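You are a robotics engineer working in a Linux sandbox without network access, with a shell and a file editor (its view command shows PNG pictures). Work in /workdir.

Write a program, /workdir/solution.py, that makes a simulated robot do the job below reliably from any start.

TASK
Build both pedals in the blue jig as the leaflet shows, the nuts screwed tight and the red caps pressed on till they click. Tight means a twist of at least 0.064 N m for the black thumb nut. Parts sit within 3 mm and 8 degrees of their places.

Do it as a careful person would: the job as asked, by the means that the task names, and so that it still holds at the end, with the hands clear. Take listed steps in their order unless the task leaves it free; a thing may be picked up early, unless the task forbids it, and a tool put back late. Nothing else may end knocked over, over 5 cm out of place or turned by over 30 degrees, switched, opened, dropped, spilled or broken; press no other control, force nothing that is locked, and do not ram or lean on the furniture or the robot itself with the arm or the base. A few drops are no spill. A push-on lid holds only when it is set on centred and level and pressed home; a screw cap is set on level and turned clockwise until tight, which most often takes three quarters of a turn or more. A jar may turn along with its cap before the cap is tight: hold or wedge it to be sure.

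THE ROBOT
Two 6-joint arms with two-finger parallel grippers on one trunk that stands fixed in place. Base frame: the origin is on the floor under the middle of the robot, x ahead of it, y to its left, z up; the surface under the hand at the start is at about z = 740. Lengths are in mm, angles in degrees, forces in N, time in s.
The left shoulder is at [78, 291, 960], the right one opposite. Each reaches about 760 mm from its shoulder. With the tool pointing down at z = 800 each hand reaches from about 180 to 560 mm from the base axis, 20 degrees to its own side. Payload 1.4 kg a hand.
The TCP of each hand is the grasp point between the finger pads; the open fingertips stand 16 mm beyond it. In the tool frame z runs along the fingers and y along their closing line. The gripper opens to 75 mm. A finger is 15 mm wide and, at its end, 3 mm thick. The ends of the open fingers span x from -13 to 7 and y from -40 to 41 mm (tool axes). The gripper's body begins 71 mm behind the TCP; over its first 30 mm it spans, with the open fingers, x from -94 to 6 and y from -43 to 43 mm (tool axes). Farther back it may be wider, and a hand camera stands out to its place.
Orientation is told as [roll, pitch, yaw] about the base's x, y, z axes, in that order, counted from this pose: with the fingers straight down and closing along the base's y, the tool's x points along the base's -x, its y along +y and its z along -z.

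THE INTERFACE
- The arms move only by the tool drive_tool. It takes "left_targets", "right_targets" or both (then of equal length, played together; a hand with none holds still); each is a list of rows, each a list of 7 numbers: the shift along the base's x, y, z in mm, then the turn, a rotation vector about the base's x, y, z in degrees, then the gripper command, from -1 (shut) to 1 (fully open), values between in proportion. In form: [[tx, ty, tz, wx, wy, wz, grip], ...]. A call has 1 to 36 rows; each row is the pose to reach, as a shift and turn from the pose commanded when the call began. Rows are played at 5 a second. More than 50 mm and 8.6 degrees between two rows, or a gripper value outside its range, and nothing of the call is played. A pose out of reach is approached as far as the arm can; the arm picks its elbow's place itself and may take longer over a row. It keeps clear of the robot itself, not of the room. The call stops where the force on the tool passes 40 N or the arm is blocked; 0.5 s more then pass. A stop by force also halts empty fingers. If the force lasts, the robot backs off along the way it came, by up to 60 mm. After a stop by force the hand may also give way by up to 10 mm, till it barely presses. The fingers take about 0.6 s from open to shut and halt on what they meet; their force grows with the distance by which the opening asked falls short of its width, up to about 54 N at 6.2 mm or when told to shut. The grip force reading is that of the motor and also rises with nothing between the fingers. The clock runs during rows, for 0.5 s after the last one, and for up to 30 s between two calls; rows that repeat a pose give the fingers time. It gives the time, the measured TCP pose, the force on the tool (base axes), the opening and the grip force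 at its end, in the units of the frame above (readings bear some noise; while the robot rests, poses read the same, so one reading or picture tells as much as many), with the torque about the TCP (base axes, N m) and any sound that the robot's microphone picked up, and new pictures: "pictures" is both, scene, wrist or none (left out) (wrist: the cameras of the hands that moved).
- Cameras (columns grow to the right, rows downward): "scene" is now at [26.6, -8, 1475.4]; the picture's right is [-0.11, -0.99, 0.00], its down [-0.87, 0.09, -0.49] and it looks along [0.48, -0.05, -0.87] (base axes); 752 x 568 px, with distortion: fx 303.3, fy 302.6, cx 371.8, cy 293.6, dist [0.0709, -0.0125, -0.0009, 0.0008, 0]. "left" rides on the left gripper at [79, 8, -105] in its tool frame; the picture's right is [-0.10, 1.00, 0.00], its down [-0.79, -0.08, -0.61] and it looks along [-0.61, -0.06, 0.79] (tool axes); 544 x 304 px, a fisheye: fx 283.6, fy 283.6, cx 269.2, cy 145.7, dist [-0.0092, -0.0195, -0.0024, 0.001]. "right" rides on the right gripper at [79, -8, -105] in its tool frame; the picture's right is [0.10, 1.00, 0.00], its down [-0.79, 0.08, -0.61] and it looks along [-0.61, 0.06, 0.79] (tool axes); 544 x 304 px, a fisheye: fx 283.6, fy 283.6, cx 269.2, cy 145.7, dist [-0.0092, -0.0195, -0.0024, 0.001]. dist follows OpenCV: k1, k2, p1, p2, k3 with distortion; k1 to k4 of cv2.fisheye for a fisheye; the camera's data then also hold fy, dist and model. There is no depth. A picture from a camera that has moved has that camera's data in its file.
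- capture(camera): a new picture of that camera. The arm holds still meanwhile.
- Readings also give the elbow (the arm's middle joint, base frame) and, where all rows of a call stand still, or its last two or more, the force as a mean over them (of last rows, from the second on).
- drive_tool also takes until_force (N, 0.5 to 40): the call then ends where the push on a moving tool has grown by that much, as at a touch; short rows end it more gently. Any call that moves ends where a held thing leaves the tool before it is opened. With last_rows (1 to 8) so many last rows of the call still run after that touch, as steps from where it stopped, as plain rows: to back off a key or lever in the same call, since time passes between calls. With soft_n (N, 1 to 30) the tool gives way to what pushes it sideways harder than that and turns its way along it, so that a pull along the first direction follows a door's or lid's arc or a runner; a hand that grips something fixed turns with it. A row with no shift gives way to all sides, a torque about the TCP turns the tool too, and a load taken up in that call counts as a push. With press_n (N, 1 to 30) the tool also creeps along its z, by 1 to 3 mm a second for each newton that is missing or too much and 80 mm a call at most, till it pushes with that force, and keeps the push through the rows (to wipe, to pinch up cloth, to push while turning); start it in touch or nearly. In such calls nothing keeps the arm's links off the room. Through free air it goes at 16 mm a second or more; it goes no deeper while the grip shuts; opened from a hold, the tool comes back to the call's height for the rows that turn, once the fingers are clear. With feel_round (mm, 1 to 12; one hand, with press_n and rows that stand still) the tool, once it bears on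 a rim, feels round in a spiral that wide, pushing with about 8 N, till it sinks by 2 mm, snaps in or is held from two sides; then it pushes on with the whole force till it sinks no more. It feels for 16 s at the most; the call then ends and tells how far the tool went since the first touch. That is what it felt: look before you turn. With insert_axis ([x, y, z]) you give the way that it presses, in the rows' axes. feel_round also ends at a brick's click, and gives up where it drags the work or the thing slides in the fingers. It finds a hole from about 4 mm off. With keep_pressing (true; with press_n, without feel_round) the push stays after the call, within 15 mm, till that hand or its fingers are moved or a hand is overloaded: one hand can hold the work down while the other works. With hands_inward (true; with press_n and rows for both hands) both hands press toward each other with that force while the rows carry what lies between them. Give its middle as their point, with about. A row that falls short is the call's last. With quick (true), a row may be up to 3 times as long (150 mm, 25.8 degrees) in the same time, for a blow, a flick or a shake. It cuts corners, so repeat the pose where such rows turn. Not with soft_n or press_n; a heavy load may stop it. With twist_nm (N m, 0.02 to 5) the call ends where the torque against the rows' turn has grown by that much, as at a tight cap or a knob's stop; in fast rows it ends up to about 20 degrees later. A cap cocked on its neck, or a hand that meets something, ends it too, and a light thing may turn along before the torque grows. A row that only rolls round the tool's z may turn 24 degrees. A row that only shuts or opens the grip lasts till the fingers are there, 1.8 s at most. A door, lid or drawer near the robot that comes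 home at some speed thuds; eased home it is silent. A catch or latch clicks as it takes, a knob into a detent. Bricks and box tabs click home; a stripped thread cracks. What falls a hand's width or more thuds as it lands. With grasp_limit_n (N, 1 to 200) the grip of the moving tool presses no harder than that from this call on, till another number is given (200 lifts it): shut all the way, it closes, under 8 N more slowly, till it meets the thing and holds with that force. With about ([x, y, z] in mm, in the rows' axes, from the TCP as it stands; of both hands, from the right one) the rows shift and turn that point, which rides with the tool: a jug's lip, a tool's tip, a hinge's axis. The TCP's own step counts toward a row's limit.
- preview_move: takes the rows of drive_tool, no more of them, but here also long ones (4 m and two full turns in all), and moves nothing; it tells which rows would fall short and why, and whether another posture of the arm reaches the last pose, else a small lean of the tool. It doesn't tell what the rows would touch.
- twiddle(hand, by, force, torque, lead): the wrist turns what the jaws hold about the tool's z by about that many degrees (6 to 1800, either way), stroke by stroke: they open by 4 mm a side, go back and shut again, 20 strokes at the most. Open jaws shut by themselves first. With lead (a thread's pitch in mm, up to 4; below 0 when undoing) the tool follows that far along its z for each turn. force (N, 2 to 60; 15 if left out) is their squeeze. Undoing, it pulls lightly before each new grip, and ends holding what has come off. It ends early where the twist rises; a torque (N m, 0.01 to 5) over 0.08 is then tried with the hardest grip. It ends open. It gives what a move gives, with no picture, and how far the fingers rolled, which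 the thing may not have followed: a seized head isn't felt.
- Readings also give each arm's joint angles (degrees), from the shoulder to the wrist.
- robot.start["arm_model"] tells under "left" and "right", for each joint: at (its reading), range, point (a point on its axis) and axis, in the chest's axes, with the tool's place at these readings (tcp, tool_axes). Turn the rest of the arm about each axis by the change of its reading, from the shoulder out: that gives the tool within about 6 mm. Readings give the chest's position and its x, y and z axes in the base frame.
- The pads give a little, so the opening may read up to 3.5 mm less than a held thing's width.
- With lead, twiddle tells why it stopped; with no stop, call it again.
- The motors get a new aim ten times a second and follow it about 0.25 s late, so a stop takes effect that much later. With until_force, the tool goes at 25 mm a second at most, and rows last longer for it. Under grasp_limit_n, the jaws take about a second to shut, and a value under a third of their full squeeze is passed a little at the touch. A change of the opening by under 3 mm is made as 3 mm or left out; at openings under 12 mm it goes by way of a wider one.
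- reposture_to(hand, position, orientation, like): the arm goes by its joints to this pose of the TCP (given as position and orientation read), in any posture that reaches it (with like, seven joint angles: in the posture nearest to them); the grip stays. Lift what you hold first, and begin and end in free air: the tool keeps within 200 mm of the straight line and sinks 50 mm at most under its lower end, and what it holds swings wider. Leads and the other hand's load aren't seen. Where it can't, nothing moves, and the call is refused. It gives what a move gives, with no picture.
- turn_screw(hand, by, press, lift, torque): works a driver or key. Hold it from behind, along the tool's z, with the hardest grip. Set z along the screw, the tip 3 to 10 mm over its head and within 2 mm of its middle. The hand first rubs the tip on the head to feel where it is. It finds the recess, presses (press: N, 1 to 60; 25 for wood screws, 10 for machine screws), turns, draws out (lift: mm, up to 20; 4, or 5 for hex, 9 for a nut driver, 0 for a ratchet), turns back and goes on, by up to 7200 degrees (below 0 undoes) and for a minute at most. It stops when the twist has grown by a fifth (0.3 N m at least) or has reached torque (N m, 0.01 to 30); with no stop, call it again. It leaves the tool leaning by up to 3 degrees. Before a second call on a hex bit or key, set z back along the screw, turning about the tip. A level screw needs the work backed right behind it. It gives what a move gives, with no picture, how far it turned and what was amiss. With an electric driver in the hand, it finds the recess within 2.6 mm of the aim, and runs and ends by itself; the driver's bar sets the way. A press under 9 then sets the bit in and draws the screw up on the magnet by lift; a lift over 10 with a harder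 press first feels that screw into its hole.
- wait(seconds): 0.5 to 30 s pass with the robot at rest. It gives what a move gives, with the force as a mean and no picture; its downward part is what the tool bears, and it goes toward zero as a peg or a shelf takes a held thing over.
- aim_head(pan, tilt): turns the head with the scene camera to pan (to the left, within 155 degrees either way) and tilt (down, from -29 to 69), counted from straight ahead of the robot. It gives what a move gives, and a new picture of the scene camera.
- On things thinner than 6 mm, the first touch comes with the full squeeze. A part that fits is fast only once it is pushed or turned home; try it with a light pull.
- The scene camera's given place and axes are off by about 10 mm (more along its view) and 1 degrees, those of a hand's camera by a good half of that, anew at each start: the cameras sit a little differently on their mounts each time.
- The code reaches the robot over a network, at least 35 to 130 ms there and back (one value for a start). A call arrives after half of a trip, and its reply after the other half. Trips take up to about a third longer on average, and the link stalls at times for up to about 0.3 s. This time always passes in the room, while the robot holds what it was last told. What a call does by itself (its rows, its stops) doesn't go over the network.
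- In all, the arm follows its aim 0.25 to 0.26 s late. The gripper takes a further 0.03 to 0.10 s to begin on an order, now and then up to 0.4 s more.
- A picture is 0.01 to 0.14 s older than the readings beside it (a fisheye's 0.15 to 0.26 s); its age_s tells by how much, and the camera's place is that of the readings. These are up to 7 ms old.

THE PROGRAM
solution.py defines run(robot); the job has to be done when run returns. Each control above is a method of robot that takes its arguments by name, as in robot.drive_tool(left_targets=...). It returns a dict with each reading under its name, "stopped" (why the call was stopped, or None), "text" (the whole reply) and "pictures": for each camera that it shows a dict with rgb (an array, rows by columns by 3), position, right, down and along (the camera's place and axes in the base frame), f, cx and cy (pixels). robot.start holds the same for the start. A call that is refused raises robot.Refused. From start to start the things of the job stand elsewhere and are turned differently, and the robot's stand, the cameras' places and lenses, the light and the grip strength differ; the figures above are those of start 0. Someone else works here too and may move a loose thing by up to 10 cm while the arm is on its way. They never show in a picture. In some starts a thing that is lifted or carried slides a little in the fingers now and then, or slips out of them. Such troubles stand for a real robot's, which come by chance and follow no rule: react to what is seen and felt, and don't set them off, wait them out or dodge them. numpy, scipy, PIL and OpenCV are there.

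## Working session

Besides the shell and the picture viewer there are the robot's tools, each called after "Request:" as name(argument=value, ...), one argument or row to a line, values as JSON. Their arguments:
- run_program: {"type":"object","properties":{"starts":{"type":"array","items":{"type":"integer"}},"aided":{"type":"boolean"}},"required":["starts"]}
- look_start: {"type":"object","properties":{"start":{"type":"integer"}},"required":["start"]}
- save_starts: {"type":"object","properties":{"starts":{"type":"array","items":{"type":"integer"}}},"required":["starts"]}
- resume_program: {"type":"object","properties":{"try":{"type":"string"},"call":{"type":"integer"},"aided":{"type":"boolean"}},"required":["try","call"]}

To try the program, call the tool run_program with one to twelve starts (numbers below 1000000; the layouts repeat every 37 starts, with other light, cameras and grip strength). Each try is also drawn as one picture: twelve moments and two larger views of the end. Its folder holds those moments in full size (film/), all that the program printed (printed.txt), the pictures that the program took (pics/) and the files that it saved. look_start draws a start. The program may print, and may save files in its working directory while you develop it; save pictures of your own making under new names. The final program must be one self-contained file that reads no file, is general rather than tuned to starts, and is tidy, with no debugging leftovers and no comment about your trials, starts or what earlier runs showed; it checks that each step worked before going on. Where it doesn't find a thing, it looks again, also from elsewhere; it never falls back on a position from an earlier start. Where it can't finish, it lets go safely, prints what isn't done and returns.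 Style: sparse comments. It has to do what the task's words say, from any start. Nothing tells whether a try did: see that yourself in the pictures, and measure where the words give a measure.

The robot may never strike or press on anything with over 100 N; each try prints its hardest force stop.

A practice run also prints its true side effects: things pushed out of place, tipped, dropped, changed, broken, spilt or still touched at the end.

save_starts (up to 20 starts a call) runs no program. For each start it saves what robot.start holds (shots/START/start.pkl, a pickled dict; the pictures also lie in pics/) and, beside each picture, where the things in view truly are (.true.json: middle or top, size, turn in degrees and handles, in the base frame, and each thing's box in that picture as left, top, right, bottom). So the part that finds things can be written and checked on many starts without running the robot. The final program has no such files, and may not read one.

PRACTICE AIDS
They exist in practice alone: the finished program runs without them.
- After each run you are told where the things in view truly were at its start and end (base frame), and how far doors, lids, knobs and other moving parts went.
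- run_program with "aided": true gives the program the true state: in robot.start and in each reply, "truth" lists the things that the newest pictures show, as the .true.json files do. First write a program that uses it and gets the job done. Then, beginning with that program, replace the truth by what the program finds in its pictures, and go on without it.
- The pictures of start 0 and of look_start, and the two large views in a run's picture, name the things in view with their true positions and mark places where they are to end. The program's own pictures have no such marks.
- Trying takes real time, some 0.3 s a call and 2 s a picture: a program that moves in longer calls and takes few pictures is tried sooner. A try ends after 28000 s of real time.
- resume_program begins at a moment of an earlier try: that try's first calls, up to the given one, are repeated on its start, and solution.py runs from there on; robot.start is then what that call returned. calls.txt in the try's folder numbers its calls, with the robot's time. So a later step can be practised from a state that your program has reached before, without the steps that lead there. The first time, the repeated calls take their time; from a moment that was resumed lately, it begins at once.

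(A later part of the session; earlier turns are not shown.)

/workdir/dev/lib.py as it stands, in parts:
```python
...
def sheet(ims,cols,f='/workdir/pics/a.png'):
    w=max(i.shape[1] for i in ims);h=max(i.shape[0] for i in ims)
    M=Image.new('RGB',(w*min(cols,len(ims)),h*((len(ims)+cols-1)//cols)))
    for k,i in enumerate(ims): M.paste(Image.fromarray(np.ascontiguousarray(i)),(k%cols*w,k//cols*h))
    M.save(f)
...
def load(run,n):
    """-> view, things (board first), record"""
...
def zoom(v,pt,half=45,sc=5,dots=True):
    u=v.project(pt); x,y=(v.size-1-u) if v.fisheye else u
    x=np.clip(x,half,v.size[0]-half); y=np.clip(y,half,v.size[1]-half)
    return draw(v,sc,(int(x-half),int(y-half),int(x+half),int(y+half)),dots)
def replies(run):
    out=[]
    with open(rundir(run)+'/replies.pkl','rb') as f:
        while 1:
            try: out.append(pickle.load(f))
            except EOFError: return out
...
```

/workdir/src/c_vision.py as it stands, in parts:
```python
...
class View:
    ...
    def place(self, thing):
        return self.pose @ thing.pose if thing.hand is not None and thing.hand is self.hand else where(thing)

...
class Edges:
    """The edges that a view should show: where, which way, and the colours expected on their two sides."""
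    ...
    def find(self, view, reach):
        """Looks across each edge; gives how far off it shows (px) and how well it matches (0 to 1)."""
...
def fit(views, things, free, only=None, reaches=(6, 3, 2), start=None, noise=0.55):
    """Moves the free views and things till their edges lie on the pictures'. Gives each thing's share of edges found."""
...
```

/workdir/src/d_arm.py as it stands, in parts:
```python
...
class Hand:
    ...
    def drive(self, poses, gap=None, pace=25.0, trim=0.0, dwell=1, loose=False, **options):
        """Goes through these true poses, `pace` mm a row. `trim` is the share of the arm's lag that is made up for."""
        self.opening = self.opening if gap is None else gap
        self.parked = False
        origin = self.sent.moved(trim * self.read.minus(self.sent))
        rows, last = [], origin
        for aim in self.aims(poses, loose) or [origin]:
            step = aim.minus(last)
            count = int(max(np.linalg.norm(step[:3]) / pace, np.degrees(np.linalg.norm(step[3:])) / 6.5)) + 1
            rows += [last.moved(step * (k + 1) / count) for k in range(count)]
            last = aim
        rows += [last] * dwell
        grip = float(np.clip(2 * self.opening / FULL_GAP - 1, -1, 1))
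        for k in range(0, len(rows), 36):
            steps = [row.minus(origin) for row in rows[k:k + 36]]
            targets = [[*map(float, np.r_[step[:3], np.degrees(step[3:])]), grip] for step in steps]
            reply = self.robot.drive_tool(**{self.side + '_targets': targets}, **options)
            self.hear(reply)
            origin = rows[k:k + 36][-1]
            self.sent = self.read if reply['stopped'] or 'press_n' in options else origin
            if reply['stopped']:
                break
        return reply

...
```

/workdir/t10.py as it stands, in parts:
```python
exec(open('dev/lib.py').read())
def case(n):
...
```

View /workdir/start0/pics/000_scene.png

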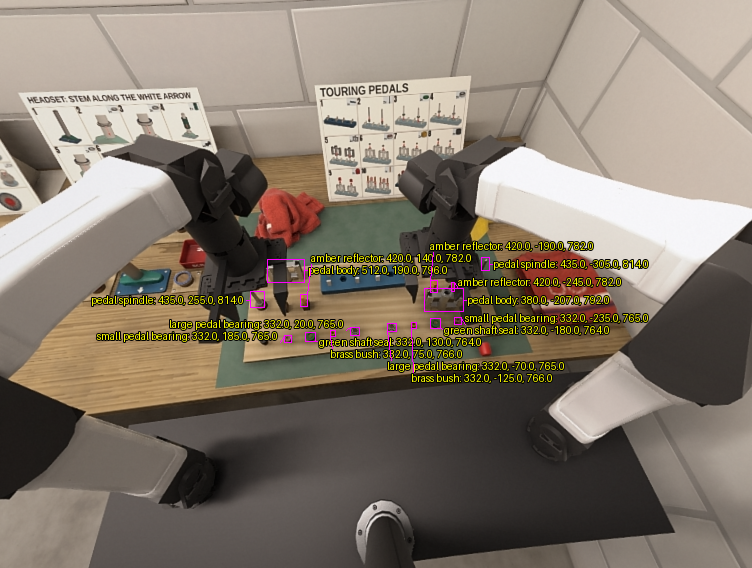

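```bash
cd /workdir && cat dev/x1.py | head -70; ls runs | tr '\n' ' '; ls bak; cat tab2.py; python3 tab2.py | head -45
```

```text
SQUEEZE = {'seal': 10, 'cap': 20}
def hd(R): return round(np.degrees(np.arctan2(-R[0,1],R[1,1]))),round(np.degrees(np.arctan2(-R[2,0],-R[2,2])))
def st(hand,r=None): return 'gap %.1f F%s lag%s %s'%(hand.gap,f1(hand.force),f1(hand.read.minus(hand.sent)[:3]),(r['stopped'] or '') if r else '')+(' '.join(l for l in r['text'].split('\n') if 'sound' in l or 'hear' in l) if r else '')
def pick(c,thing,leg):
    hand,grip=leg.hand,leg.grip
    for o in c.hands:
        if o is not hand: c.park(o)
    held=thing.pose.inv()@leg.source@grip.pose
    c.travel(hand,(thing.pose@held).shifted(Z*30),grip.opening)
    c.look(hand,thing)
    for k in range(4):
        g=thing.pose@held
        hand.drive([g.shifted(Z*22),g] if k==0 else [g],pace=8,trim=.3 if k==0 else .8)
        c.look(hand,thing); e=hand.pose.minus(thing.pose@held); say('  at grasp',f6(e))
        if np.linalg.norm(e[:3])<1: break
    r=hand.drive([],0,dwell=7,trim=0,grasp_limit_n=SQUEEZE.get(thing.kind,30)); say('  shut',st(hand,r),r[hand.side+'_grip_force'])
    c.look(hand,thing)
    thing.pose=hand.pose.inv()@thing.pose; thing.hand=hand; hand.load=thing
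    A=lever(thing.pose.p-thing.pose@grip.point); thing.cov=A@spread((.6,.3,.6),(1,2,1))@A.T
    r=hand.drive([hand.pose.shifted(Z*(20 if thing.kind in RINGS else 30))],pace=8); say('  lifted',st(hand,r))
    c.look(hand,thing)
def tool_for(thing,leg,target):
    if thing.kind in SYMMETRY: return target@thing.pose.inv()
    R=(leg.target@leg.grip.pose).R; R=swing(R@thing.pose.axis,target.axis)@R
    return Pose(target.p-R@thing.pose.p,R)
def place(c,thing,leg,heights,guide=None):
    hand=leg.hand; free=[thing]+([guide] if guide else [])
    def tgt(z):
        if guide is None: return leg.target.shifted(Z*z)
        return Pose(guide.pose@(0,0,leg.target.p[2]+z-guide.pose.p[2]),swing(Z,guide.pose.axis)@leg.target.R)
    c.travel(hand,tool_for(thing,leg,tgt(leg.stop.rise+8)))
    c.look(hand,*free)
    for z,tries,tol in heights:
        for k in range(tries):
            r=hand.drive([tool_for(thing,leg,tgt(z))],pace=4,trim=.8 if k else .2)
            c.look(hand,*free); e=where(thing).minus(tgt(z)); say('  z',z,'err',f6(e),st(hand,r))
            if np.hypot(*e[:2])<tol: break
    thing.pose=where(thing); thing.hand=hand.load=None
    r=hand.drive([],leg.grip.opening,dwell=5,trim=0); say('  open',st(hand,r))
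    thing.pose=Pose(tgt(0).p,tgt(0).R); thing.cov=spread((.3,.3,1.5),1)
    c.look(hand,*free); say('  lies',f1(thing.pose.p),f1(np.degrees(rotvec(thing.pose.R))))
    hand.drive([hand.pose.shifted(Z*max(30,leg.stop.rise-leg.drop+10))],pace=12)
    c.look(hand,*free); say('  lies',f1(thing.pose.p),f1(np.degrees(rotvec(thing.pose.R))))
def do(c,kind,s,z,rise,drops,heights,guide=None,y=0):
    th=max([p for p in c.parts if p.kind==kind and not getattr(p,'done',0)],key=lambda p:p.pose.p[1]*s)
    leg,=Router(c,th,c.obstacles(th),Stop(th.pose,15),[Stop(Pose((JIG_X,s*64+y,z)),rise,drops)]).legs()
    say(kind,s,leg.hand.side,hd((leg.source@leg.grip.pose).R),hd((leg.target@leg.grip.pose).R),leg.drop,f1(leg.grip.point))
    pick(c,th,leg); place(c,th,leg,[h for h in heights if h[0]>leg.drop]+[(leg.drop,1,1)],guide); th.done=1
    return th
def run(robot):
    c=Cell(robot); cheat(c)
    for h in c.hands: say('cal',h.calibrate(robot.start['pictures'][h.side]))
    L,R=c.hands; c.park(R)
    c.travel(L,Pose((60,60,70),attitude(-20,0)),30); c.look(L)
    for z in (30,20,17,15,13,11,9,30):
        r=L.drive([Pose((60,60,z),attitude(-20,0))],pace=3,trim=0); c.look(L); say('touch',z,f1(L.pose.p),st(L,r))
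    S={}
    for s in(1,-1):
        S[s]=do(c,'spindle',s,2,24,(0,),[(23,4,.5),(14,2,.5),(9,2,.5),(5,1,1)])
        A=lever(-Z*10); S[s].cov=A@spread(.2,1)@A.T
    for s in(1,-1): do(c,'seal',s,22,104,np.arange(0,50,4.),[(104,3,1),(90,1,1),(60,1,1)],S[s])
    for s in(1,-1): do(c,'large bearing',s,26,100,np.arange(0,50,4.),[(100,3,1),(86,1,1),(60,1,1)],S[s])
    for s in(1,-1): do(c,'body',s,26,100,(0,),[(100,3,1),(80,1,1),(40,1,1),(16,3,.6),(9,2,.5),(4,1,1)],S[s])
002_start1 004_start0 005_start10 005_start15 005_start16 005_start2 005_start26 005_start3 005_start7 005_start8 006_start0 006_start4 007_start0 008_start0 009_start0 010_start0 011_start0 012_start0 012_start32 013_start0 014_start0 015_start0 016_start0 017_start0 017_start10 017_start11 017_start14 017_start15 017_start16 017_start2 017_start25 017_start3 017_start32 017_start7 017_start8 018_start32 0439.tgz
src_0541
import json,pickle,sys,os
import numpy as np
for s in range(37):
    th={}
    for c in ['scene','left','right']:
        for t in json.load(open(f'shots/{s}/pics/000_{c}.true.json'))['things']:
            th[(t['name'],tuple(t['centre']))]=t
    st=pickle.load(open(f'shots/{s}/start.pkl','rb'))
    lb=[k[1] for k in th if k[0]=='large pedal bearing']
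    o=np.mean(lb,0)
    print(s,'origin',o[:2],len(th),'bodies',[(tuple(int(x) for x in np.array(k[1])-[o[0],o[1],0]),int(v['yaw']),v['tilt'],v['foot_top_z']) for k,v in sorted(th.items()) if k[0]=='pedal body'], [ (k[0],k[1],v['yaw'],v['tilt']) for k,v in th.items() if k[0]!='pedal body' and (v['tilt'] or v['yaw']!=-90)])
0 origin [332. -25.] 16 bodies [((48, -182, 792), -99, 0, [752.0, 832.0]), ((180, 215, 796), -90, 0, [756.0, 836.0])] []
1 origin [332. -75.] 16 bodies [((-11, -313, 792), -11, 0, [752.0, 832.0]), ((204, 282, 792), 7, 0, [752.0, 832.0])] []
2 origin [432.  75.] 16 bodies [((-72, -249, 780), 70, 0, [740.0, 820.0]), ((279, 295, 754), -90, 89, [739.0, 768.0])] []
3 origin [382. -25.] 16 bodies [((-68, -42, 780), -106, 0, [740.0, 820.0]), ((264, 35, 753), -92, 90, [740.0, 766.0])] []
4 origin [332.  25.] 16 bodies [((155, -181, 793), 140, 7, [748.0, 838.0]), ((180, 215, 796), -90, 0, [756.0, 836.0])] []
5 origin [282. -75.] 16 bodies [((162, 274, 792), -126, 0, [752.0, 832.0]), ((240, -30, 780), -85, 0, [740.0, 820.0])] []
6 origin [282. -25.] 16 bodies [((58, -289, 792), 104, 0, [752.0, 832.0]), ((260, 322, 753), 123, 90, [740.0, 766.0])] []
7 origin [232. -75.] 16 bodies [((-9, -375, 764), 179, 74, [740.0, 788.0]), ((58, 310, 792), -99, 0, [752.0, 832.0])] []
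8 origin [382. -75.] 16 bodies [((116, -340, 780), -17, 0, [740.0, 820.0]), ((264, 228, 756), 122, 95, [736.0, 776.0])] []
9 origin [382.  25.] 16 bodies [((174, -252, 792), 14, 0, [752.0, 832.0]), ((265, 190, 756), -128, 95, [736.0, 776.0])] []
10 origin [282. -25.] 16 bodies [((30, -348, 780), -176, 0, [740.0, 820.0]), ((142, 249, 772), 51, 81, [749.0, 796.0])] [('pedal spindle', (383.0, 258.0, 814.0), -89.0, 3)]
11 origin [382.  25.] 16 bodies [((20, -331, 780), 180, 0, [740.0, 820.0]), ((281, 20, 753), 86, 90, [740.0, 766.0])] []
12 origin [332.  25.] 16 bodies [((130, 193, 792), 99, 0, [752.0, 832.0]), ((243, -161, 780), -104, 0, [740.0, 820.0])] []
13 origin [282.  25.] 16 bodies [((46, 147, 792), 92, 0, [752.0, 832.0]), ((150, -301, 792), 75, 0, [752.0, 832.0])] []
14 origin [332. -25.] 16 bodies [((243, -206, 783), 39, 9, [736.0, 829.0]), ((266, 273, 757), 121, 96, [737.0, 776.0])] []
15 origin [432. -25.] 16 bodies [((146, -359, 756), -27, 95, [736.0, 776.0]), ((216, 143, 766), -162, 90, [737.0, 795.0])] []
16 origin [382. -25.] 16 bodies [((34, -373, 764), 168, 74, [738.0, 789.0]), ((216, 274, 792), 36, 0, [752.0, 832.0])] []
17 origin [282. -75.] 16 bodies [((175, 265, 792), 41, 0, [752.0, 832.0]), ((270, -172, 756), 125, 94, [736.0, 775.0])] []
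18 origin [332. -75.] 16 bodies [((189, 250, 792), 111, 0, [752.0, 832.0]), ((191, -181, 792), -29, 0, [752.0, 832.0])] []
19 origin [382.  25.] 16 bodies [((55, -39, 792), -109, 0, [752.0, 832.0]), ((215, 150, 792), 90, 0, [752.0, 832.0])] []
20 origin [332. -25.] 16 bodies [((46, -40, 792), 98, 0, [752.0, 832.0]), ((160, 231, 792), -178, 0, [752.0, 832.0])] []
21 origin [332. -25.] 16 bodies [((50, -307, 792), 69, 0, [752.0, 832.0]), ((151, 203, 793), 177, 7, [748.0, 838.0])] []
22 origin [432. -25.] 16 bodies [((180, -215, 796), -90, 0, [756.0, 836.0]), ((206, 274, 792), 32, 0, [752.0, 832.0])] []
23 origin [ 282. -125.] 16 bodies [((181, -290, 792), -156, 0, [752.0, 832.0]), ((270, 89, 753), 70, 90, [740.0, 766.0])] []
24 origin [382.  25.] 16 bodies [((187, -257, 793), 120, 7, [748.0, 838.0]), ((241, 227, 783), -170, 9, [736.0, 829.0])] []
25 origin [432.  25.] 16 bodies [((238, 183, 783), 151, 9, [736.0, 830.0]), ((270, -167, 753), -85, 90, [737.0, 769.0])] []
26 origin [432. -25.] 16 bodies [((-74, -228, 780), 104, 0, [740.0, 820.0]), ((186, 269, 792), -120, 0, [752.0, 832.0])] []
27 origin [332. -75.] 16 bodies [((30, -346, 780), 176, 0, [740.0, 820.0]), ((242, 212, 780), 103, 0, [740.0, 820.0])] []
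28 origin [332. -25.] 16 bodies [((159, -186, 793), -54, 7, [748.0, 838.0]), ((204, 260, 792), 11, 0, [752.0, 832.0])] []
29 origin [382.  25.] 16 bodies [((124, -334, 780), 5, 0, [740.0, 820.0]), ((217, 250, 792), 136, 0, [752.0, 832.0])] []
30 origin [432. -75.] 16 bodies [((150, 214, 793), -143, 4, [750.0, 836.0]), ((195, -170, 792), -177, 0, [752.0, 832.0])] []
31 origin [432. -75.] 16 bodies [((183, -287, 792), -58, 0, [752.0, 832.0]), ((188, 310, 792), 115, 0, [752.0, 832.0])] []
32 origin [ 432. -125.] 16 bodies [((167, -254, 792), 1, 0, [752.0, 832.0]), ((216, 273, 792), 59, 0, [752.0, 832.0])] []
33 origin [432. -25.] 16 bodies [((183, 262, 792), 113, 0, [752.0, 832.0]), ((263, -164, 756), -46, 95, [736.0, 777.0])] []
34 origin [382.  25.] 16 bodies [((153, 286, 792), 103, 0, [752.0, 832.0]), ((182, -265, 793), 72, 6, [749.0, 837.0])] []
35 origin [382.  75.] 16 bodies [((147, -204, 792), 47, 0, [752.0, 832.0]), ((211, 224, 792), -101, 0, [752.0, 832.0])] []
36 origin [ 382. -125.] 16 bodies [((57, 90, 792), -102, 0, [752.0, 832.0]), ((76, -45, 792), 83, 0, [752.0, 832.0])] []
```

```bash
cd /workdir && for r in 012 013 014 015 016; do d=$(ls -d runs/${r}_*); echo == $d; ls $d | grep -v look_ | tr '\n' ' '; echo; wc -l $d/log.txt $d/printed.txt 2>/dev/null; done; head -c 5000 runs/014_*/log.txt
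```

```text
== runs/012_start0 runs/012_start32
runs/012_start0: calls.txt data.pkl film film.png pics printed.txt replies.pkl solution.py  runs/012_start32: calls.txt film film.png pics printed.txt replies.pkl solution.py 
      0 runs/012_start0
      0 runs/012_start0
     11 runs/012_start32/printed.txt
     11 total
== runs/013_start0
calls.txt film film.png log.txt pics printed.txt replies.pkl solution.py 
  14 runs/013_start0/log.txt
   0 runs/013_start0/printed.txt
  14 total
== runs/014_start0
calls.txt film film.png log.txt pics printed.txt replies.pkl solution.py state_280.pkl state_290.pkl 
  46 runs/014_start0/log.txt
   0 runs/014_start0/printed.txt
  46 total
== runs/015_start0
calls.txt film film.png log.txt pics printed.txt replies.pkl solution.py state_361.pkl state_394.pkl 
 105 runs/015_start0/log.txt
   0 runs/015_start0/printed.txt
 105 total
== runs/016_start0
calls.txt film film.png log.txt pics printed.txt replies.pkl solution.py state_419.pkl state_441.pkl state_464.pkl state_483.pkl 
  84 runs/016_start0/log.txt
   0 runs/016_start0/printed.txt
  84 total
bush -1 right (0, 15) (45, 15) 6.0 [0.0 0.0 4.0] [0.3 0.0 8.4]
  #100 r 929 0.93 e[0.6 -0.1 0.7][-0.3 0.1 -0.0] | bush 41 0.92 d[0.1 0.1 0.0][-0.0 0.0 -0.0]
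  #101 r 799 0.91 e[-0.5 0.1 0.1][-0.1 0.1 0.0] | bush 42 0.70 d[0.1 0.0 0.0][0.1 0.2 -0.0]
    miss -0.4 0.0 1.9 [-0.1 -0.1 0.1] gap 22.1 F[-0.2 0.1 1.5] lag[0.0 -0.3 1.9] 
  shut gap 12.0 F[-1.0 -0.2 -0.2] lag[-0.0 -0.5 0.2] 
  #102 r 823 0.91 e[-0.3 -0.2 0.1][-0.0 0.0 0.0] | bush 26 0.41 d[-0.1 -0.1 -0.0][-0.1 -0.1 0.0]
  #103 r 892 0.93 e[0.1 -0.2 -0.2][-0.1 -0.0 0.0] | bush 28 0.90 d[0.0 -0.2 0.1][-0.0 0.8 0.0]
  #104 r 961 0.88 e[0.6 0.5 -0.0][0.1 -0.1 -0.0] | bush 28 0.79 d[-0.1 -0.1 0.0][-0.1 0.1 0.1] | body 317 0.64 d[0.2 0.2 0.0][0.0 -0.0 0.0]
    miss -0.8 -0.5 0.2 [0.1 -0.2 -0.2] gap 12.0 F[0.5 0.9 0.6] lag[-1.0 -1.2 0.2] 
  #105 r 966 0.88 e[0.2 0.1 0.0][0.1 -0.1 -0.0] | bush 29 0.83 d[0.0 0.1 -0.0][0.1 -0.4 -0.0] | body 320 0.62 d[-0.0 0.0 -0.0][0.0 0.0 0.1]
    miss -0.9 -0.5 0.1 [0.2 -0.5 -0.2] gap 12.0 F[-0.5 -0.2 0.5] lag[-0.6 -0.8 0.1] 
  #106 r 944 0.87 e[0.1 0.0 -0.1][0.0 -0.0 -0.1] | bush 29 0.80 d[-0.0 -0.1 0.0][-0.1 0.6 0.1] | body 310 0.63 d[0.0 -0.0 0.0][-0.0 -0.0 -0.1]
    miss -0.7 -0.7 0.4 [-0.4 0.6 0.1] gap 12.0 F[0.0 -0.4 1.0] lag[-0.4 -1.0 0.5] 
  #107 r 965 0.88 e[0.1 -0.7 -0.3][-0.0 0.0 0.0] | bush 30 0.80 d[0.0 -0.0 -0.0][0.1 -0.0 -0.1] | body 321 0.64 d[-0.0 0.0 0.0][0.0 0.0 0.0]
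    miss -0.8 -0.5 -1.8 [-0.3 0.0 0.0] gap 12.0 F[-1.5 0.1 -0.9] lag[-0.3 -0.1 -1.4] 
  to 10 at 10.6 [0.3 -0.3] gap 12.0 F[-0.4 0.3 0.7] lag[0.5 -0.2 0.6] 
  to 6 at 7.1 [0.1 -0.6] gap 12.0 F[-0.6 0.3 0.7] lag[0.4 -0.4 1.1] 
  open gap 21.8 F[-2.7 -0.7 0.3] lag[0.3 0.0 0.7] 
  #108 r 893 0.88 e[0.3 0.5 -0.4][0.0 -0.1 -0.0] | bush 18 0.81 d[0.0 -0.0 -0.5][0.2 0.1 0.0]
lies [150.0 -63.9 107.5] 0.8146205588327186
nut -1 right (15, 15) (45, 15) 0 [0.0 0.0 5.5] [0.3 0.0 6.8]
  #109 r 721 0.89 e[0.4 0.2 0.3][0.1 -0.0 0.1] | nut 53 0.93 d[0.0 0.1 0.0][-0.2 0.2 0.0]
  #110 r 587 0.85 e[-0.4 0.7 0.2][0.1 0.0 0.1] | nut 53 0.81 d[-0.1 -0.0 -0.0][0.1 0.0 -0.0]
    miss -1.2 0.5 0.3 [-0.1 -0.0 -0.0] gap 25.0 F[0.5 -0.7 0.4] lag[-0.9 0.2 0.2] 
  shut gap 15.6 F[0.4 -0.1 -0.4] lag[-0.1 0.0 -0.4] 
  #111 r 591 0.86 e[-0.1 -0.0 -0.1][-0.0 0.1 -0.0] | nut 38 0.45 d[0.1 0.2 0.1][-0.2 -0.1 0.0]
  #112 r 682 0.87 e[-0.1 -0.2 -0.1][-0.1 0.0 -0.1] | nut 36 0.66 d[-0.0 0.2 -0.1][0.3 3.1 -0.2]
  #113 r 926 0.87 e[0.5 0.0 0.1][-0.0 -0.1 0.0] | nut 36 0.85 d[-0.0 0.1 0.2][0.1 0.4 -0.1] | body 294 0.61 d[0.1 -0.1 0.0][0.1 0.0 -0.0]
    miss 0.4 0.4 0.1 [-0.6 0.1 -0.1] gap 15.6 F[-3.3 -1.1 -1.6] lag[-0.2 0.1 0.2] 
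  #114 r 933 0.88 e[0.0 0.2 -0.4][0.0 0.0 -0.1] | nut 36 0.82 d[0.1 -0.1 -0.0][-0.0 0.1 0.0] | body 303 0.58 d[-0.0 -0.0 -0.0][-0.1 -0.1 -0.0]
    miss -0.9 0.4 -1.4 [-0.4 0.3 -0.1] gap 15.6 F[1.9 2.2 0.1] lag[-1.1 -0.1 -1.0] 
  #115 r 933 0.88 e[0.1 0.1 -0.0][-0.0 -0.0 -0.0] | nut 36 0.84 d[0.0 -0.0 -0.0][-0.0 -0.1 0.0] | body 304 0.58 d[-0.0 0.0 0.0][0.0 0.0 0.0]
    miss -1.0 0.3 -1.4 [-0.3 0.2 -0.1] gap 15.6 F[2.4 0.8 0.9] lag[-0.9 -0.2 -1.3] 
  to 11 at 12.8 [0.6 0.2] gap 15.6 F[-1.0 0.4 1.4] lag[0.7 0.1 1.8] 
== checkpoint 280 t 410 real 83
  #116 r 922 0.87 e[0.1 -0.1 0.2][-0.1 -0.0 0.0] | nut 35 0.82 d[-0.0 0.0 -0.0][0.0 0.3 -0.0]
9 [149.1 -64.4 125.1] gap 15.6 F[1.2 0.4 0.9] lag[-0.6 -0.8 -0.1] 
  #117 r 907 0.89 e[0.3 -0.0 0.1][-0.1 0.1 0.0] | nut 35 0.82 d[0.0 0.0 -0.0][-0.2 -0.4 0.1]
7 [149.8 -64.1 122.7] gap 15.6 F[3.2 1.2 -1.0] lag[-0.2 -0.4 -0.5] 
  #118 r 911 0.88 e[0.3 -0.0 0.5][-0.1 0.0 0.0] | nut 40 0.69 d[0.2 -0.2 -0.0][0.4 1.4 -0.2]
5 [149.8 -64.4 121.7] gap 15.6 F[-2.8 -1.5 -0.4] lag[-0.3 -0.4 0.1] 
  #119 r 920 0.88 e[0.1 0.1 0.4][-0.0 -0.1 -0.0] | nut 36 0.64 d[0.1 0.1 -0.1][-0.2 1.7 0.2]
3 [150.2 -64.1 121.4] gap 15.6 F[-1.5 -0.1 3.0] lag[0.5 -0.7 1.9] 
  #120 r 912 0.88 e[0.0 -0.4 0.8][0.1 -0.3 -0.1] | nut 37 0.87 d[0.0 -0.0 -0.1][0.1 1.2 -0.1]
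1 [150.4 -64.0 121.4] gap 15.6 F[1.7 1.1 6.5] lag[0.7 -0.0 3.4] 
== checkpoint 290 t 419 real 126
```

```bash
cd /workdir && sed -n '/^def run/,$p' runs/015_start0/solution.py | grep -v '^STATE' | cut -c1-260; cut -c1-200 runs/015_start0/log.txt | grep -v '^  #' | head -70
```

```text
def run(robot):
    c,(th,leg)=restore(robot); h=leg.hand
    body=fitted(c,'body',-1)
    def orbit(z,heading,tilt=15):
        R=attitude(heading,tilt); return Pose(body.pose@(0,0,z+5.5-28)-R@(0.3,0,6.8),R)
    z=121.4; h0=45
    def stroke(a,b,z,force,twist):
        r=h.drive([orbit(z,x) for x in np.linspace(a,b,int(abs(a-b)/6.2)+2)[1:]],0,loose=False,grasp_limit_n=force,twist_nm=twist)
        say('stroke to',hd(h.pose.R),f1(h.pose.p-orbit(z,hd(h.pose.R)[0]).p),st(h,r),mom(h,r),'t %.0f'%c.robot.time)
        return r
    r=stroke(45,-55,z-1.5,15,.08)
    say(r['text'])
    tests=[(15,.08),(15,.08),(15,.12),(15,.3),(30,.3),(200,.5),(200,1.5)]
    tight=0
    for k in range(22):
        h.drive([],25,dwell=2)
        if k==0:
            h.load=None; th.put(Pose(body.pose@(0,0,z-28)),spread((.4,.4,1),1))
        a=hd(h.pose.R)[0]
        h.drive([orbit(z,x) for x in np.linspace(a,100,int(abs(a-100)/6.2)+2)[1:]])
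        th.put(Pose(body.pose@(0,0,z-28)),spread((.4,.4,1),1))
        c.look(h,th,body); z=th.pose.p[2]; say('nut',f1(th.pose.p),'miss',f1(h.pose.p-orbit(z,100).p))
        force,twist=tests[tight]
        r=h.drive([orbit(z,100)],0,dwell=4,grasp_limit_n=force); say('shut',force,twist,st(h,r),mom(h,r))
        r=stroke(100,-55,z-.5,force,twist)
        if r['stopped'] or tight>2:
            tight+=1
            if tight==1: checkpoint(c,(th,leg))
        if tight==len(tests): break
    h.drive([],25,dwell=3); h.drive([h.pose.shifted(Z*25)]); c.look(h,th)
    checkpoint(c,(th,leg))
stroke to (-55, 15) [-0.5 -0.8 0.6] gap 15.8 F[3.2 1.3 3.6] lag[-0.6 -0.2 0.6]  M[-0.02 -0.04 0.02] gf 17.6 t 427
time: 427.0
left_position: [244.7, 472.6, 986.4]
left_orientation: [3.0, -11.2, 16.6]
left_contact_force: [0.0, -0.1, -0.1]
left_moment: [-0.01, 0.02, 0.03]
left_finger_gap: 74.9
left_grip_force: 0.0
left_joint angles: [-40.2, -6.0, 0.0, 108.0, 66.5, 88.4, -23.1]
left_elbow: [54.0, 295.1, 1223.1]
right_position: [481.0, -92.2, 885.8]
right_orientation: [-3.8, -13.8, -51.1]
right_contact_force: [3.2, 1.3, 3.6]
right_moment: [-0.02, -0.04, 0.02]
right_finger_gap: 15.8
right_grip_force: 17.6
right_joint angles: [26.2, 52.7, 0.0, 48.4, 79.6, 104.3, 77.9]
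right_elbow: [265.9, -198.1, 1120.0]
right joints allow a turn about the tool's z of: [30.0, -30.0]
chest position: [-0.1, -0.1, 960.0]
chest axes: [[1.0, 0.0, 0.0], [0.0, 1.0, 0.0], [0.0, 0.0, 1.0]]
head pan, tilt: [-6.3, 60.8]
nut [150.2 -63.9 121.1] miss [1.6 0.5 0.5]
shut 15 0.08 gap 15.6 F[-2.2 -1.2 0.7] lag[0.6 0.4 0.1]  M[0.00 -0.03 0.01] gf 11.6
stroke to (-55, 15) [0.3 -0.5 -0.2] gap 15.6 F[-3.9 -2.4 -0.1] lag[0.1 0.2 -0.2]  M[0.01 0.00 0.06] gf 12.3 t 444
nut [150.1 -63.9 120.8] miss [0.7 0.6 0.3]
shut 15 0.08 gap 15.6 F[-0.3 0.4 1.1] lag[0.4 0.2 -0.1]  M[0.03 -0.05 0.02] gf 13.8
stroke to (-55, 15) [0.1 -0.6 -0.2] gap 15.6 F[1.1 0.2 1.1] lag[-0.2 0.2 -0.2]  M[0.01 0.01 0.04] gf 14.1 t 460
nut [150.1 -63.9 120.3] miss [0.8 0.6 0.9]
shut 15 0.08 gap 15.6 F[-0.3 -0.4 -0.6] lag[0.4 0.3 -0.1]  M[0.03 0.00 0.01] gf 12.9
stroke to (-55, 15) [-0.6 -1.0 -0.4] gap 15.6 F[3.4 1.5 1.2] lag[-0.9 -0.2 -0.5]  M[0.00 0.06 0.04] gf 13.1 t 476
nut [150.1 -64.0 120.0] miss [0.6 -0.3 -0.9]
shut 15 0.08 gap 15.6 F[1.4 1.1 -0.7] lag[0.1 -0.4 -1.8]  M[-0.03 0.03 0.00] gf 13.9
stroke to (-55, 15) [-0.3 -0.3 -1.1] gap 15.6 F[-7.8 -5.2 0.6] lag[-0.6 0.4 -1.0]  M[0.05 0.02 0.04] gf 14.0 t 492
nut [150.2 -63.8 119.5] miss [0.7 1.1 0.7]
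shut 15 0.08 gap 15.8 F[-5.2 -3.1 0.3] lag[0.9 0.7 -0.1]  M[0.02 -0.04 -0.01] gf 9.5
stroke to (-55, 15) [0.6 -0.5 -0.6] gap 15.8 F[-4.1 -2.7 -0.2] lag[0.3 0.3 -0.5]  M[0.02 0.00 0.01] gf 9.9 t 509
nut [150.2 -63.9 118.9] miss [-0.2 0.6 0.5]
shut 15 0.08 gap 15.6 F[2.6 0.7 2.5] lag[-0.0 0.4 0.5]  M[0.01 -0.05 0.02] gf 11.7
stroke to (-55, 15) [0.4 -0.2 0.6] gap 15.6 F[5.3 2.0 1.7] lag[0.1 0.4 0.6]  M[-0.01 0.03 0.08] gf 12.0 t 525
nut [150.3 -64.0 118.7] miss [0.7 0.4 1.1]
shut 15 0.08 gap 15.8 F[3.2 2.1 0.5] lag[-0.1 -0.6 -0.7]  M[-0.04 0.03 0.01] gf 13.4
stroke to (-55, 15) [-0.1 -0.8 -0.6] gap 15.8 F[2.7 1.8 -0.4] lag[-0.4 -0.2 -0.7]  M[0.04 0.02 0.06] gf 14.3 t 541
nut [150.2 -63.9 118.3] miss [-0.1 0.4 0.4]
shut 15 0.08 gap 15.6 F[4.2 2.2 3.8] lag[-0.0 -0.2 0.1]  M[-0.01 -0.02 0.04] gf 12.6
stroke to (-55, 15) [0.0 -0.6 0.0] gap 15.6 F[-1.5 -1.2 -0.4] lag[-0.2 -0.0 0.1]  M[0.00 -0.02 0.01] gf 12.3 t 558
nut [150.2 -63.9 117.8] miss [0.5 0.3 0.6]
shut 15 0.08 gap 15.8 F[-3.3 -2.3 -0.1] lag[-0.0 0.3 -1.3]  M[-0.01 0.00 0.01] gf 14.0
stroke to (-55, 15) [0.7 -0.9 -1.5] gap 15.8 F[-0.6 -1.6 0.4] lag[0.5 -0.3 -1.5]  M[-0.01 0.00 0.04] gf 13.9 t 574
nut [150.2 -63.9 117.4] miss [0.3 1.5 1.1]
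shut 15 0.08 gap 15.6 F[-3.0 -1.3 0.6] lag[-0.4 0.5 -0.9]  M[0.01 0.00 0.00] gf 13.0
stroke to (-55, 15) [0.5 -1.2 -1.0] gap 15.6 F[-3.8 -2.0 0.2] lag[0.2 -0.6 -1.0]  M[-0.02 0.02 0.06] gf 13.3 t 590
nut [150.2 -63.9 117.0] miss [1.2 0.9 0.7]
shut 15 0.08 gap 15.6 F[-2.8 -1.4 0.0] lag[0.4 0.9 -1.0]  M[0.02 0.04 0.03] gf 13.6
stroke to (-55, 15) [-0.3 -0.5 -1.1] gap 15.6 F[-1.9 -0.9 0.5] lag[-0.5 0.1 -1.1]  M[-0.04 -0.01 0.00] gf 13.8 t 607
nut [150.3 -63.9 116.8] miss [-0.1 0.8 1.0]
shut 15 0.08 gap 15.6 F[-3.9 -1.7 0.1] lag[-0.3 -0.2 -0.5]  M[0.02 -0.03 -0.03] gf 13.3
stroke to (-55, 15) [0.2 -0.3 -0.9] gap 15.6 F[-6.6 -3.6 -0.4] lag[-0.1 0.4 -0.9]  M[-0.02 0.01 0.06] gf 12.6 t 623
nut [150.3 -63.8 116.1] miss [0.4 0.3 1.1]
shut 15 0.08 gap 15.6 F[-3.0 -1.8 -0.4] lag[0.6 -0.3 -0.7]  M[0.01 0.03 0.02] gf 12.2
stroke to (-55, 15) [0.4 -0.8 -0.8] gap 15.6 F[-4.3 -1.8 0.1] lag[0.1 -0.2 -0.7]  M[0.03 0.02 0.04] gf 12.8 t 640
nut [150.2 -64.0 115.8] miss [0.7 1.3 0.8]
shut 15 0.08 gap 15.8 F[-3.9 -1.3 0.0] lag[0.3 0.1 -0.2]  M[0.01 0.00 0.01] gf 13.9
stroke to (41, 15) [0.4 0.4 -0.5] gap 15.6 F[0.6 -0.1 2.0] lag[0.0 0.0 0.0] stopped in row 11 (right hand): the torque grew by the amount asked; the commanded pose is now the measured one M[0.00 -0.06
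== checkpoint 361 t 654 real 570
nut [150.3 -63.8 115.5] miss [0.2 -0.4 -0.2]
shut 15 0.08 gap 15.6 F[-2.8 0.3 -0.1] lag[0.0 -0.4 -0.0]  M[0.01 -0.02 -0.02] gf 13.4
stroke to (95, 15) [-0.4 -0.3 0.8] gap 15.6 F[-4.6 -1.7 1.1] lag[0.0 0.0 0.0] stopped in row 3 (right hand): the torque grew by the amount asked; the commanded pose is now the measured one M[0.01 -0.0
nut [150.3 -64.0 115.6] miss [0.6 -0.2 0.8]
shut 15 0.12 gap 15.6 F[-2.5 -1.7 -0.1] lag[0.3 -0.4 0.7]  M[0.00 0.00 -0.01] gf 13.3
```

```bash
cd /workdir && cut -c1-190 runs/016_start0/log.txt | head -84
```

```text
  #142 l 279 0.90 e[5.2 -0.3 3.2][-0.1 -0.4 0.0] | cap 92 0.69 d[-0.5 -0.4 -0.3][0.0 -0.0 -0.0]
cap [164.5 299.6 -0.3] 0.6860211907743402
  #143 l 578 0.91 e[0.7 1.9 -1.3][-0.2 0.4 0.1] | cap 75 0.51 d[-0.9 1.4 -0.0][1.0 1.1 -0.0]
cap [163.7 301.1 -0.3] 0.5059092141046608
  #144 l 114 0.88 e[-1.0 1.1 1.2][0.3 0.3 0.2] | cap 72 0.75 d[0.6 -1.4 -0.2][-2.0 -0.6 0.0]
cap [164.2 299.7 -0.5] 0.7522310380244297
cap -1 left (0, 35) (-45, 35) 0 [0.0 0.0 15.0] [0.3 0.0 5.0]
  #145 l 326 0.94 e[0.2 0.7 -0.5][-0.0 0.1 -0.1] | cap 87 0.43 d[1.2 -0.2 0.3][0.9 -1.5 0.0]
  #146 l 363 0.87 e[-0.2 -1.1 -0.2][-0.1 0.1 -0.3] | cap 83 0.19 d[-0.4 -0.1 0.2][-0.3 1.0 -0.0]
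    miss -0.5 -0.6 0.1 [0.0 -0.7 -0.3] gap 35.3 F[-0.8 0.0 2.1] lag[-0.4 0.3 0.4] 
  shut gap 25.0 F[-0.1 -1.1 -0.3] lag[-0.1 0.0 -0.4] 
  #147 l 353 0.90 e[-0.1 0.3 -0.3][-0.0 0.1 0.0] | cap 69 0.26 d[0.2 -0.5 0.0][-0.1 0.1 -0.0]
  #148 l 316 0.97 e[-0.1 0.1 -0.7][-0.0 0.1 -0.0] | cap 67 0.32 d[-0.4 -0.1 0.2][0.2 -0.9 -0.3]
  #149 l 485 0.92 e[2.0 1.1 -3.2][0.2 -0.0 0.1] | cap 68 0.31 d[0.2 -0.0 -0.1][0.2 1.0 -0.2] | body 187 0.63 d[-0.3 0.0 0.0][-0.5 -0.2 -0.0]
    miss 0.9 1.9 -5.5 [1.5 1.1 0.0] gap 25.0 F[1.7 -2.6 0.4] lag[-1.2 0.5 -2.6] 
  #150 l 467 0.90 e[1.3 1.1 -1.6][0.2 0.1 0.2] | cap 68 0.27 d[-0.1 -0.0 0.1][0.1 -0.5 -0.1] | body 173 0.64 d[0.0 0.0 0.0][0.0 -0.1 0.1]
    miss -0.5 1.9 -2.3 [0.2 0.1 0.1] gap 25.0 F[7.7 -5.6 -0.2] lag[-0.3 0.5 -1.1] 
  #151 l 453 0.90 e[0.6 0.4 0.6][-0.2 -0.1 -0.0] | cap 67 0.22 d[0.0 -0.0 0.0][-0.1 -0.1 0.1] | body 156 0.65 d[0.0 -0.0 -0.0][0.1 0.0 -0.0]
    miss 0.2 0.6 0.9 [-0.1 -0.4 -0.2] gap 25.0 F[-1.4 0.4 -1.6] lag[0.2 0.0 0.1] 
  to 9 at 10.3 [0.3 0.3] gap 25.0 F[-0.7 0.7 0.3] lag[1.0 0.5 1.1] 
  #152 l 544 0.94 e[0.2 0.2 0.6][-0.0 -0.0 -0.0] | cap 68 0.29 d[0.0 0.0 -0.0][-0.1 0.3 0.1] | body 240 0.67 d[0.1 -0.1 0.0][0.0 0.1 0.1]
    miss 0.1 0.4 1.8 [0.3 -0.0 -0.2] gap 25.0 F[-0.7 0.7 0.3] lag[1.0 0.5 1.1] 
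  to 5 at 6.8 [0.7 0.3] gap 25.0 F[-0.2 1.5 1.2] lag[1.1 0.2 1.8] 
== checkpoint 419 t 777 real 1009
  #153 l 556 0.92 e[0.0 0.9 -0.7][-0.1 -0.1 0.1] | cap 67 0.31 d[-0.1 0.0 0.2][-0.1 -0.8 0.2]
3 [150.1 -62.8 107.6] gap 25.0 F[1.5 -2.1 1.6] lag[0.8 0.1 1.3] 
  #154 l 552 0.91 e[-0.0 1.1 -0.4][-0.2 -0.1 0.1] | cap 68 0.32 d[-0.1 0.0 0.1][0.0 -0.3 -0.1]
1 [150.1 -63.3 107.5] gap 25.0 F[-3.3 2.5 1.1] lag[0.7 -0.3 2.8] 
  #155 l 540 0.88 e[0.1 1.5 1.0][-0.2 -0.1 0.0] | cap 63 0.26 d[-0.1 0.0 0.0][-0.0 -0.3 0.0]
F 4 [151.8 -65.3 107.9] [1.7 -1.8 3.8][-1.0 -0.7 -0.0] gap 25.0 F[0.0 0.3 5.4] lag[3.3 -4.2 7.1]  M[0.00 0.06 0.00] gf 22.0
  #156 l 530 0.86 e[0.4 1.7 1.7][-0.3 -0.2 0.0] | cap 60 0.22 d[0.1 -0.0 -0.0][0.0 0.4 -0.0]
F 8 [152.4 -66.4 107.7] [2.5 -2.8 3.6][-1.5 -0.9 -0.2] gap 25.0 F[-3.6 3.2 6.0] lag[5.5 -6.4 10.7]  M[-0.01 0.05 -0.04] gf 21.8
  #157 l 535 0.86 e[0.8 0.8 2.4][-0.4 -0.2 -0.1] | cap 58 0.19 d[0.0 -0.0 -0.1][-0.0 0.2 0.1]
F 12 [153.1 -67.9 107.8] [3.2 -4.3 3.6][-1.5 -0.7 -0.3] gap 25.0 F[-4.2 2.5 8.7] lag[6.2 -9.5 14.3]  M[-0.02 0.08 -0.01] gf 21.9
  #158 l 534 0.88 e[1.0 0.3 2.6][-0.5 -0.3 -0.1] | cap 55 0.16 d[0.1 -0.0 -0.1][-0.0 0.5 0.0]
F 16 [153.4 -69.8 107.1] [3.6 -6.2 2.8][-2.1 -1.0 -0.4] gap 25.0 F[-4.1 4.3 11.3] lag[8.9 -11.1 17.7]  M[-0.07 0.13 -0.01] gf 21.9
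  #159 l 568 0.65 e[0.7 2.5 -0.3][-1.4 -0.4 0.2] | cap 47 0.05 d[-0.1 -0.0 0.1][0.1 -0.5 -0.1]
F 20 [153.2 -66.7 100.8] [3.3 -2.8 -3.5][-2.3 -1.1 -0.2] gap 25.0 F[-4.0 3.3 11.9] lag[10.0 -11.6 18.6] heard: snap M[0.09 0.15 -0.03] gf 21.9
  #160 l 567 0.89 e[1.2 1.2 4.0][-0.6 -0.4 0.0] | cap 48 0.13 d[0.2 0.1 -0.0][-0.1 0.3 0.2]
F 25 [154.4 -68.3 103.7] [4.5 -4.7 -0.5][-1.7 -1.3 -0.4] gap 24.7 F[-1.7 1.3 16.9] lag[12.4 -14.0 22.9]  M[0.10 0.18 -0.01] gf 21.4
  #161 l 588 0.86 e[1.5 1.0 4.5][-0.7 -0.5 0.1] | cap 53 0.12 d[-0.0 -0.0 -0.0][0.0 0.0 -0.0]
F 30 [155.6 -69.1 103.4] [5.7 -5.5 -0.8][-1.9 -1.2 -0.5] gap 24.7 F[-5.1 4.7 19.2] lag[15.6 -15.7 27.5]  M[0.08 0.13 0.01] gf 21.0
  open gap 34.8 F[3.1 -3.5 -0.1] lag[0.7 -2.3 0.1] 
  #162 l 333 0.91 e[0.5 1.9 -1.0][-0.0 -0.0 0.1] | cap 73 0.48 d[0.1 -0.2 -1.1][1.1 1.2 -0.0]
lies [149.9 -63.4 102.9] 0.47748484487875104
== checkpoint 441 t 800 real 1173
reflector -1 right (0, 15) (0, 15) 18.0 [0.0 0.0 53.0] [0.3 0.0 8.0]
  #163 r 880 0.84 e[-0.1 1.6 1.0][-0.0 -0.1 0.2] | reflector 46 0.91 d[-0.1 0.5 -0.0][0.2 -0.1 0.2]
  #164 r 851 0.85 e[-0.3 -1.1 -0.0][-0.1 0.0 -0.2] | reflector 45 0.67 d[0.1 -0.2 0.0][-0.5 0.2 0.4]
    miss -1.4 -0.8 1.1 [0.3 0.1 -0.7] gap 16.1 F[0.1 0.0 0.4] lag[-0.7 0.1 1.5] 
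  shut gap 6.0 F[1.6 0.0 0.3] lag[-0.2 -0.1 -0.0] 
  #165 r 805 0.84 e[-0.0 -0.1 -0.1][-0.0 0.0 0.0] | reflector 30 0.74 d[-0.0 -0.2 0.0][0.7 -0.1 -0.6]
  #166 r 818 0.84 e[0.2 -0.0 -1.1][-0.0 0.0 -0.0] | reflector 44 0.68 d[0.1 0.0 -0.0][-0.5 0.2 -0.9]
  #167 r 937 0.88 e[-0.9 -0.1 -0.6][-0.2 0.0 -0.1] | reflector 51 0.88 d[-0.8 0.2 0.2][-0.3 -0.9 -0.5] | body 229 0.57 d[0.1 -0.2 -0.0][0.5 0.1 -0.5]
    miss -1.2 2.3 -1.8 [-0.6 -0.8 0.5] gap 6.0 F[3.7 0.9 0.7] lag[-0.7 -0.0 -0.9] 
  #168 r 919 0.88 e[-1.1 0.3 0.2][-0.0 -0.1 0.1] | reflector 47 0.85 d[0.3 -0.2 -0.1][0.4 0.3 0.3] | body 223 0.55 d[0.0 -0.1 -0.0][0.0 0.1 -0.2]
    miss -0.6 1.4 1.2 [-0.5 0.1 -0.3] gap 6.0 F[-2.9 -0.5 -0.7] lag[-0.3 0.2 0.7] 
  #169 r 922 0.87 e[-0.6 0.1 -0.4][-0.0 -0.1 -0.0] | reflector 48 0.88 d[-0.0 0.2 0.0][-0.4 -0.0 -0.7] | body 237 0.54 d[-0.0 0.2 0.0][0.1 -0.0 -0.0]
    miss -0.0 0.1 -0.4 [-0.1 0.1 0.3] gap 6.0 F[1.4 1.6 0.7] lag[-0.0 -0.0 -0.0] 
  to 55 at 54.6 [0.9 0.2] gap 6.0 F[0.6 1.6 0.0] lag[0.5 0.3 -0.5] 
  to 30 at 30.5 [0.9 0.1] gap 6.0 F[0.4 0.4 1.3] lag[0.7 0.1 0.4] 
  to 18 at 19.5 [0.4 0.2] gap 6.0 F[0.8 0.9 0.8] lag[0.4 -0.1 1.4] 
  open gap 16.1 F[1.3 0.4 -0.4] lag[0.1 -0.0 1.0] 
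  #170 r 936 0.86 e[-0.6 -0.3 -0.4][-0.1 0.0 0.0] | reflector 11 0.66 d[0.0 0.1 1.5][-0.7 0.0 0.1]
lies [150.0 -27.0 35.6] 0.6571957871333862
== checkpoint 464 t 839 real 1280
reflector -1 right (0, 15) (0, 15) 18.0 [0.0 0.0 53.0] [0.3 0.0 8.0]
  #171 r 942 0.85 e[0.5 0.2 0.8][0.0 -0.1 -0.2] | reflector 46 0.88 d[-0.1 0.2 -0.0][0.0 -0.2 0.2]
  #172 r 893 0.85 e[-0.6 -0.1 0.3][-0.0 0.1 0.1] | reflector 49 0.57 d[0.1 -0.0 0.0][-0.3 0.2 0.1]
    miss -0.6 -0.8 1.0 [0.3 0.1 -0.5] gap 16.1 F[-0.8 -0.7 1.5] lag[0.7 -1.0 1.1] 
  shut gap 6.0 F[-2.5 0.0 -0.3] lag[1.5 -0.7 1.2] 
  #173 r 921 0.84 e[-0.6 0.5 -0.2][-0.0 0.0 0.1] | reflector 35 0.71 d[-0.0 -0.1 0.0][0.6 0.0 -0.2]
  #174 r 996 0.87 e[-0.0 -0.0 -0.1][0.0 -0.0 0.1] | reflector 50 0.65 d[-0.1 -0.1 0.0][-0.2 -0.1 -0.6]
  #175 r 823 0.85 e[0.2 0.4 0.3][-0.0 -0.1 -0.2] | reflector 59 0.83 d[-1.5 0.3 0.3][-0.1 -1.6 0.3] | body 210 0.61 d[-0.1 0.1 0.0][-0.3 -0.2 -0.8]
    miss -0.5 -0.9 -0.2 [0.4 -1.3 -0.3] gap 6.0 F[1.5 0.2 1.0] lag[-1.1 -0.8 -0.3] 
  #176 r 849 0.86 e[0.2 -0.1 0.2][-0.0 -0.1 -0.0] | reflector 58 0.81 d[0.0 0.4 0.1][-0.8 -0.1 -2.6] | body 232 0.61 d[-0.0 -0.1 0.0][0.0 -0.0 0.1]
    miss -0.4 -0.2 0.1 [0.0 -0.0 2.4] gap 6.0 F[1.8 0.6 -0.1] lag[-0.4 -0.5 0.1] 
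  to 55 at 56.3 [0.5 -0.3] gap 6.0 F[0.6 -0.3 1.5] lag[0.8 -0.5 1.4] 
  to 30 at 31.8 [0.5 -0.6] gap 6.0 F[-0.1 -0.4 2.4] lag[0.9 -0.4 1.8] 
  to 18 at 20.4 [0.8 -0.7] gap 6.0 F[-0.7 -0.6 0.9] lag[1.2 -0.8 2.4] 
  open gap 16.1 F[0.0 0.1 0.2] lag[-0.2 -0.8 -0.4] 
  #177 r 825 0.86 e[-0.1 0.7 0.4][-0.0 -0.1 0.1] | reflector 2 0.96 d[0.0 0.0 0.0][-0.2 0.0 -0.0]
lies [149.4 -100.8 34.1] 0.9609216285501863
== checkpoint 483 t 864 real 1360
```

```bash
cd /workdir && export OMP_NUM_THREADS=1 && cat > t13.py <<'E'
exec(open('dev/lib.py').read())
R=replies(16)
for n,name,k,r in R:
    if 'snap' in r.get('text',''): print(list(r.keys())); print({a:b for a,b in r.items() if a not in('text','truth') and 'left' not in a and 'right' not in a})
for d in sorted(glob.glob('runs/017_*')):
    R=replies(os.path.basename(d)); F=[]
    for n,name,k,r in R:
        if name=='drive_tool':
            s='left' if 'left_targets' in k else 'right'
            F.append(r[s+'_contact_force'])
    F=np.array(F); print(d,len(F),'rms',np.sqrt((F**2).mean(0)),'max',np.abs(F).max(0))
v,T,r=load(16,152); th=[t for t in T if t.hand is not None][0]
ims=[]
for n in (146,148,151,152,159,162):
    v,T,r=load(16,n); th=[t for t in T if t.kind=='cap'][0]
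    fit([v],T,[],reaches=(2,)) if 0 else None
    v.edges=Edges(v,T+v.riders); m,w=v.edges.find(v,2); v.miss=m; v.weight=np.clip((w-.08)/.35,0,1)
    ims.append(zoom(v,v.place(th)@(0,0,13),55,4))
sheet(ims,3)
E
python3 t13.py
```

```text
['stopped', 'text', 'time', 'left_position', 'left_orientation', 'left_contact_force', 'left_mean force', 'left_moment', 'left_finger_gap', 'left_grip_force', 'left_joint angles', 'left_elbow', 'right_position', 'right_orientation', 'right_contact_force', 'right_mean force', 'right_moment', 'right_finger_gap', 'right_grip_force', 'right_joint angles', 'right_elbow', "left joints allow a turn about the tool's z of", 'chest position', 'chest axes', 'head pan, tilt', 'heard', 'truth']
{'stopped': None, 'time': 789.7, 'chest position': [-0.3, 0.0, 960.0], 'chest axes': [[1.0, 0.0, 0.0002], [0.0, 1.0, -0.0001], [-0.0002, 0.0001, 1.0]], 'head pan, tilt': [-6.3, 60.8], 'heard': 'snap'}
runs/017_start0 21 rms [2.54 1.04 1.07] max [6.6 2.5 2.8]
runs/017_start10 20 rms [2.59 1.22 0.85] max [6.  2.4 1.5]
runs/017_start11 22 rms [4.06 1.24 1.07] max [9.5 2.7 2.3]
runs/017_start14 22 rms [2.6  1.1  0.87] max [7.  2.7 1.6]
runs/017_start15 20 rms [3.38 1.35 1.25] max [10.4  2.9  2.7]
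runs/017_start16 21 rms [2.9  1.19 1.16] max [6.4 3.  2.4]
runs/017_start2 18 rms [4.58 4.51 1.09] max [ 9.7 15.4  2.4]
runs/017_start25 20 rms [4.47 1.93 0.89] max [8.1 5.3 1.9]
runs/017_start3 23 rms [3.24 1.2  0.96] max [8.6 2.3 2.3]
runs/017_start32 20 rms [5.04 2.1  1.  ] max [11.3  6.1  1.8]
runs/017_start7 16 rms [1.37 0.81 1.07] max [3.9 1.8 2.1]
runs/017_start8 20 rms [2.77 1.2  1.06] max [5.5 2.1 1.9]
```

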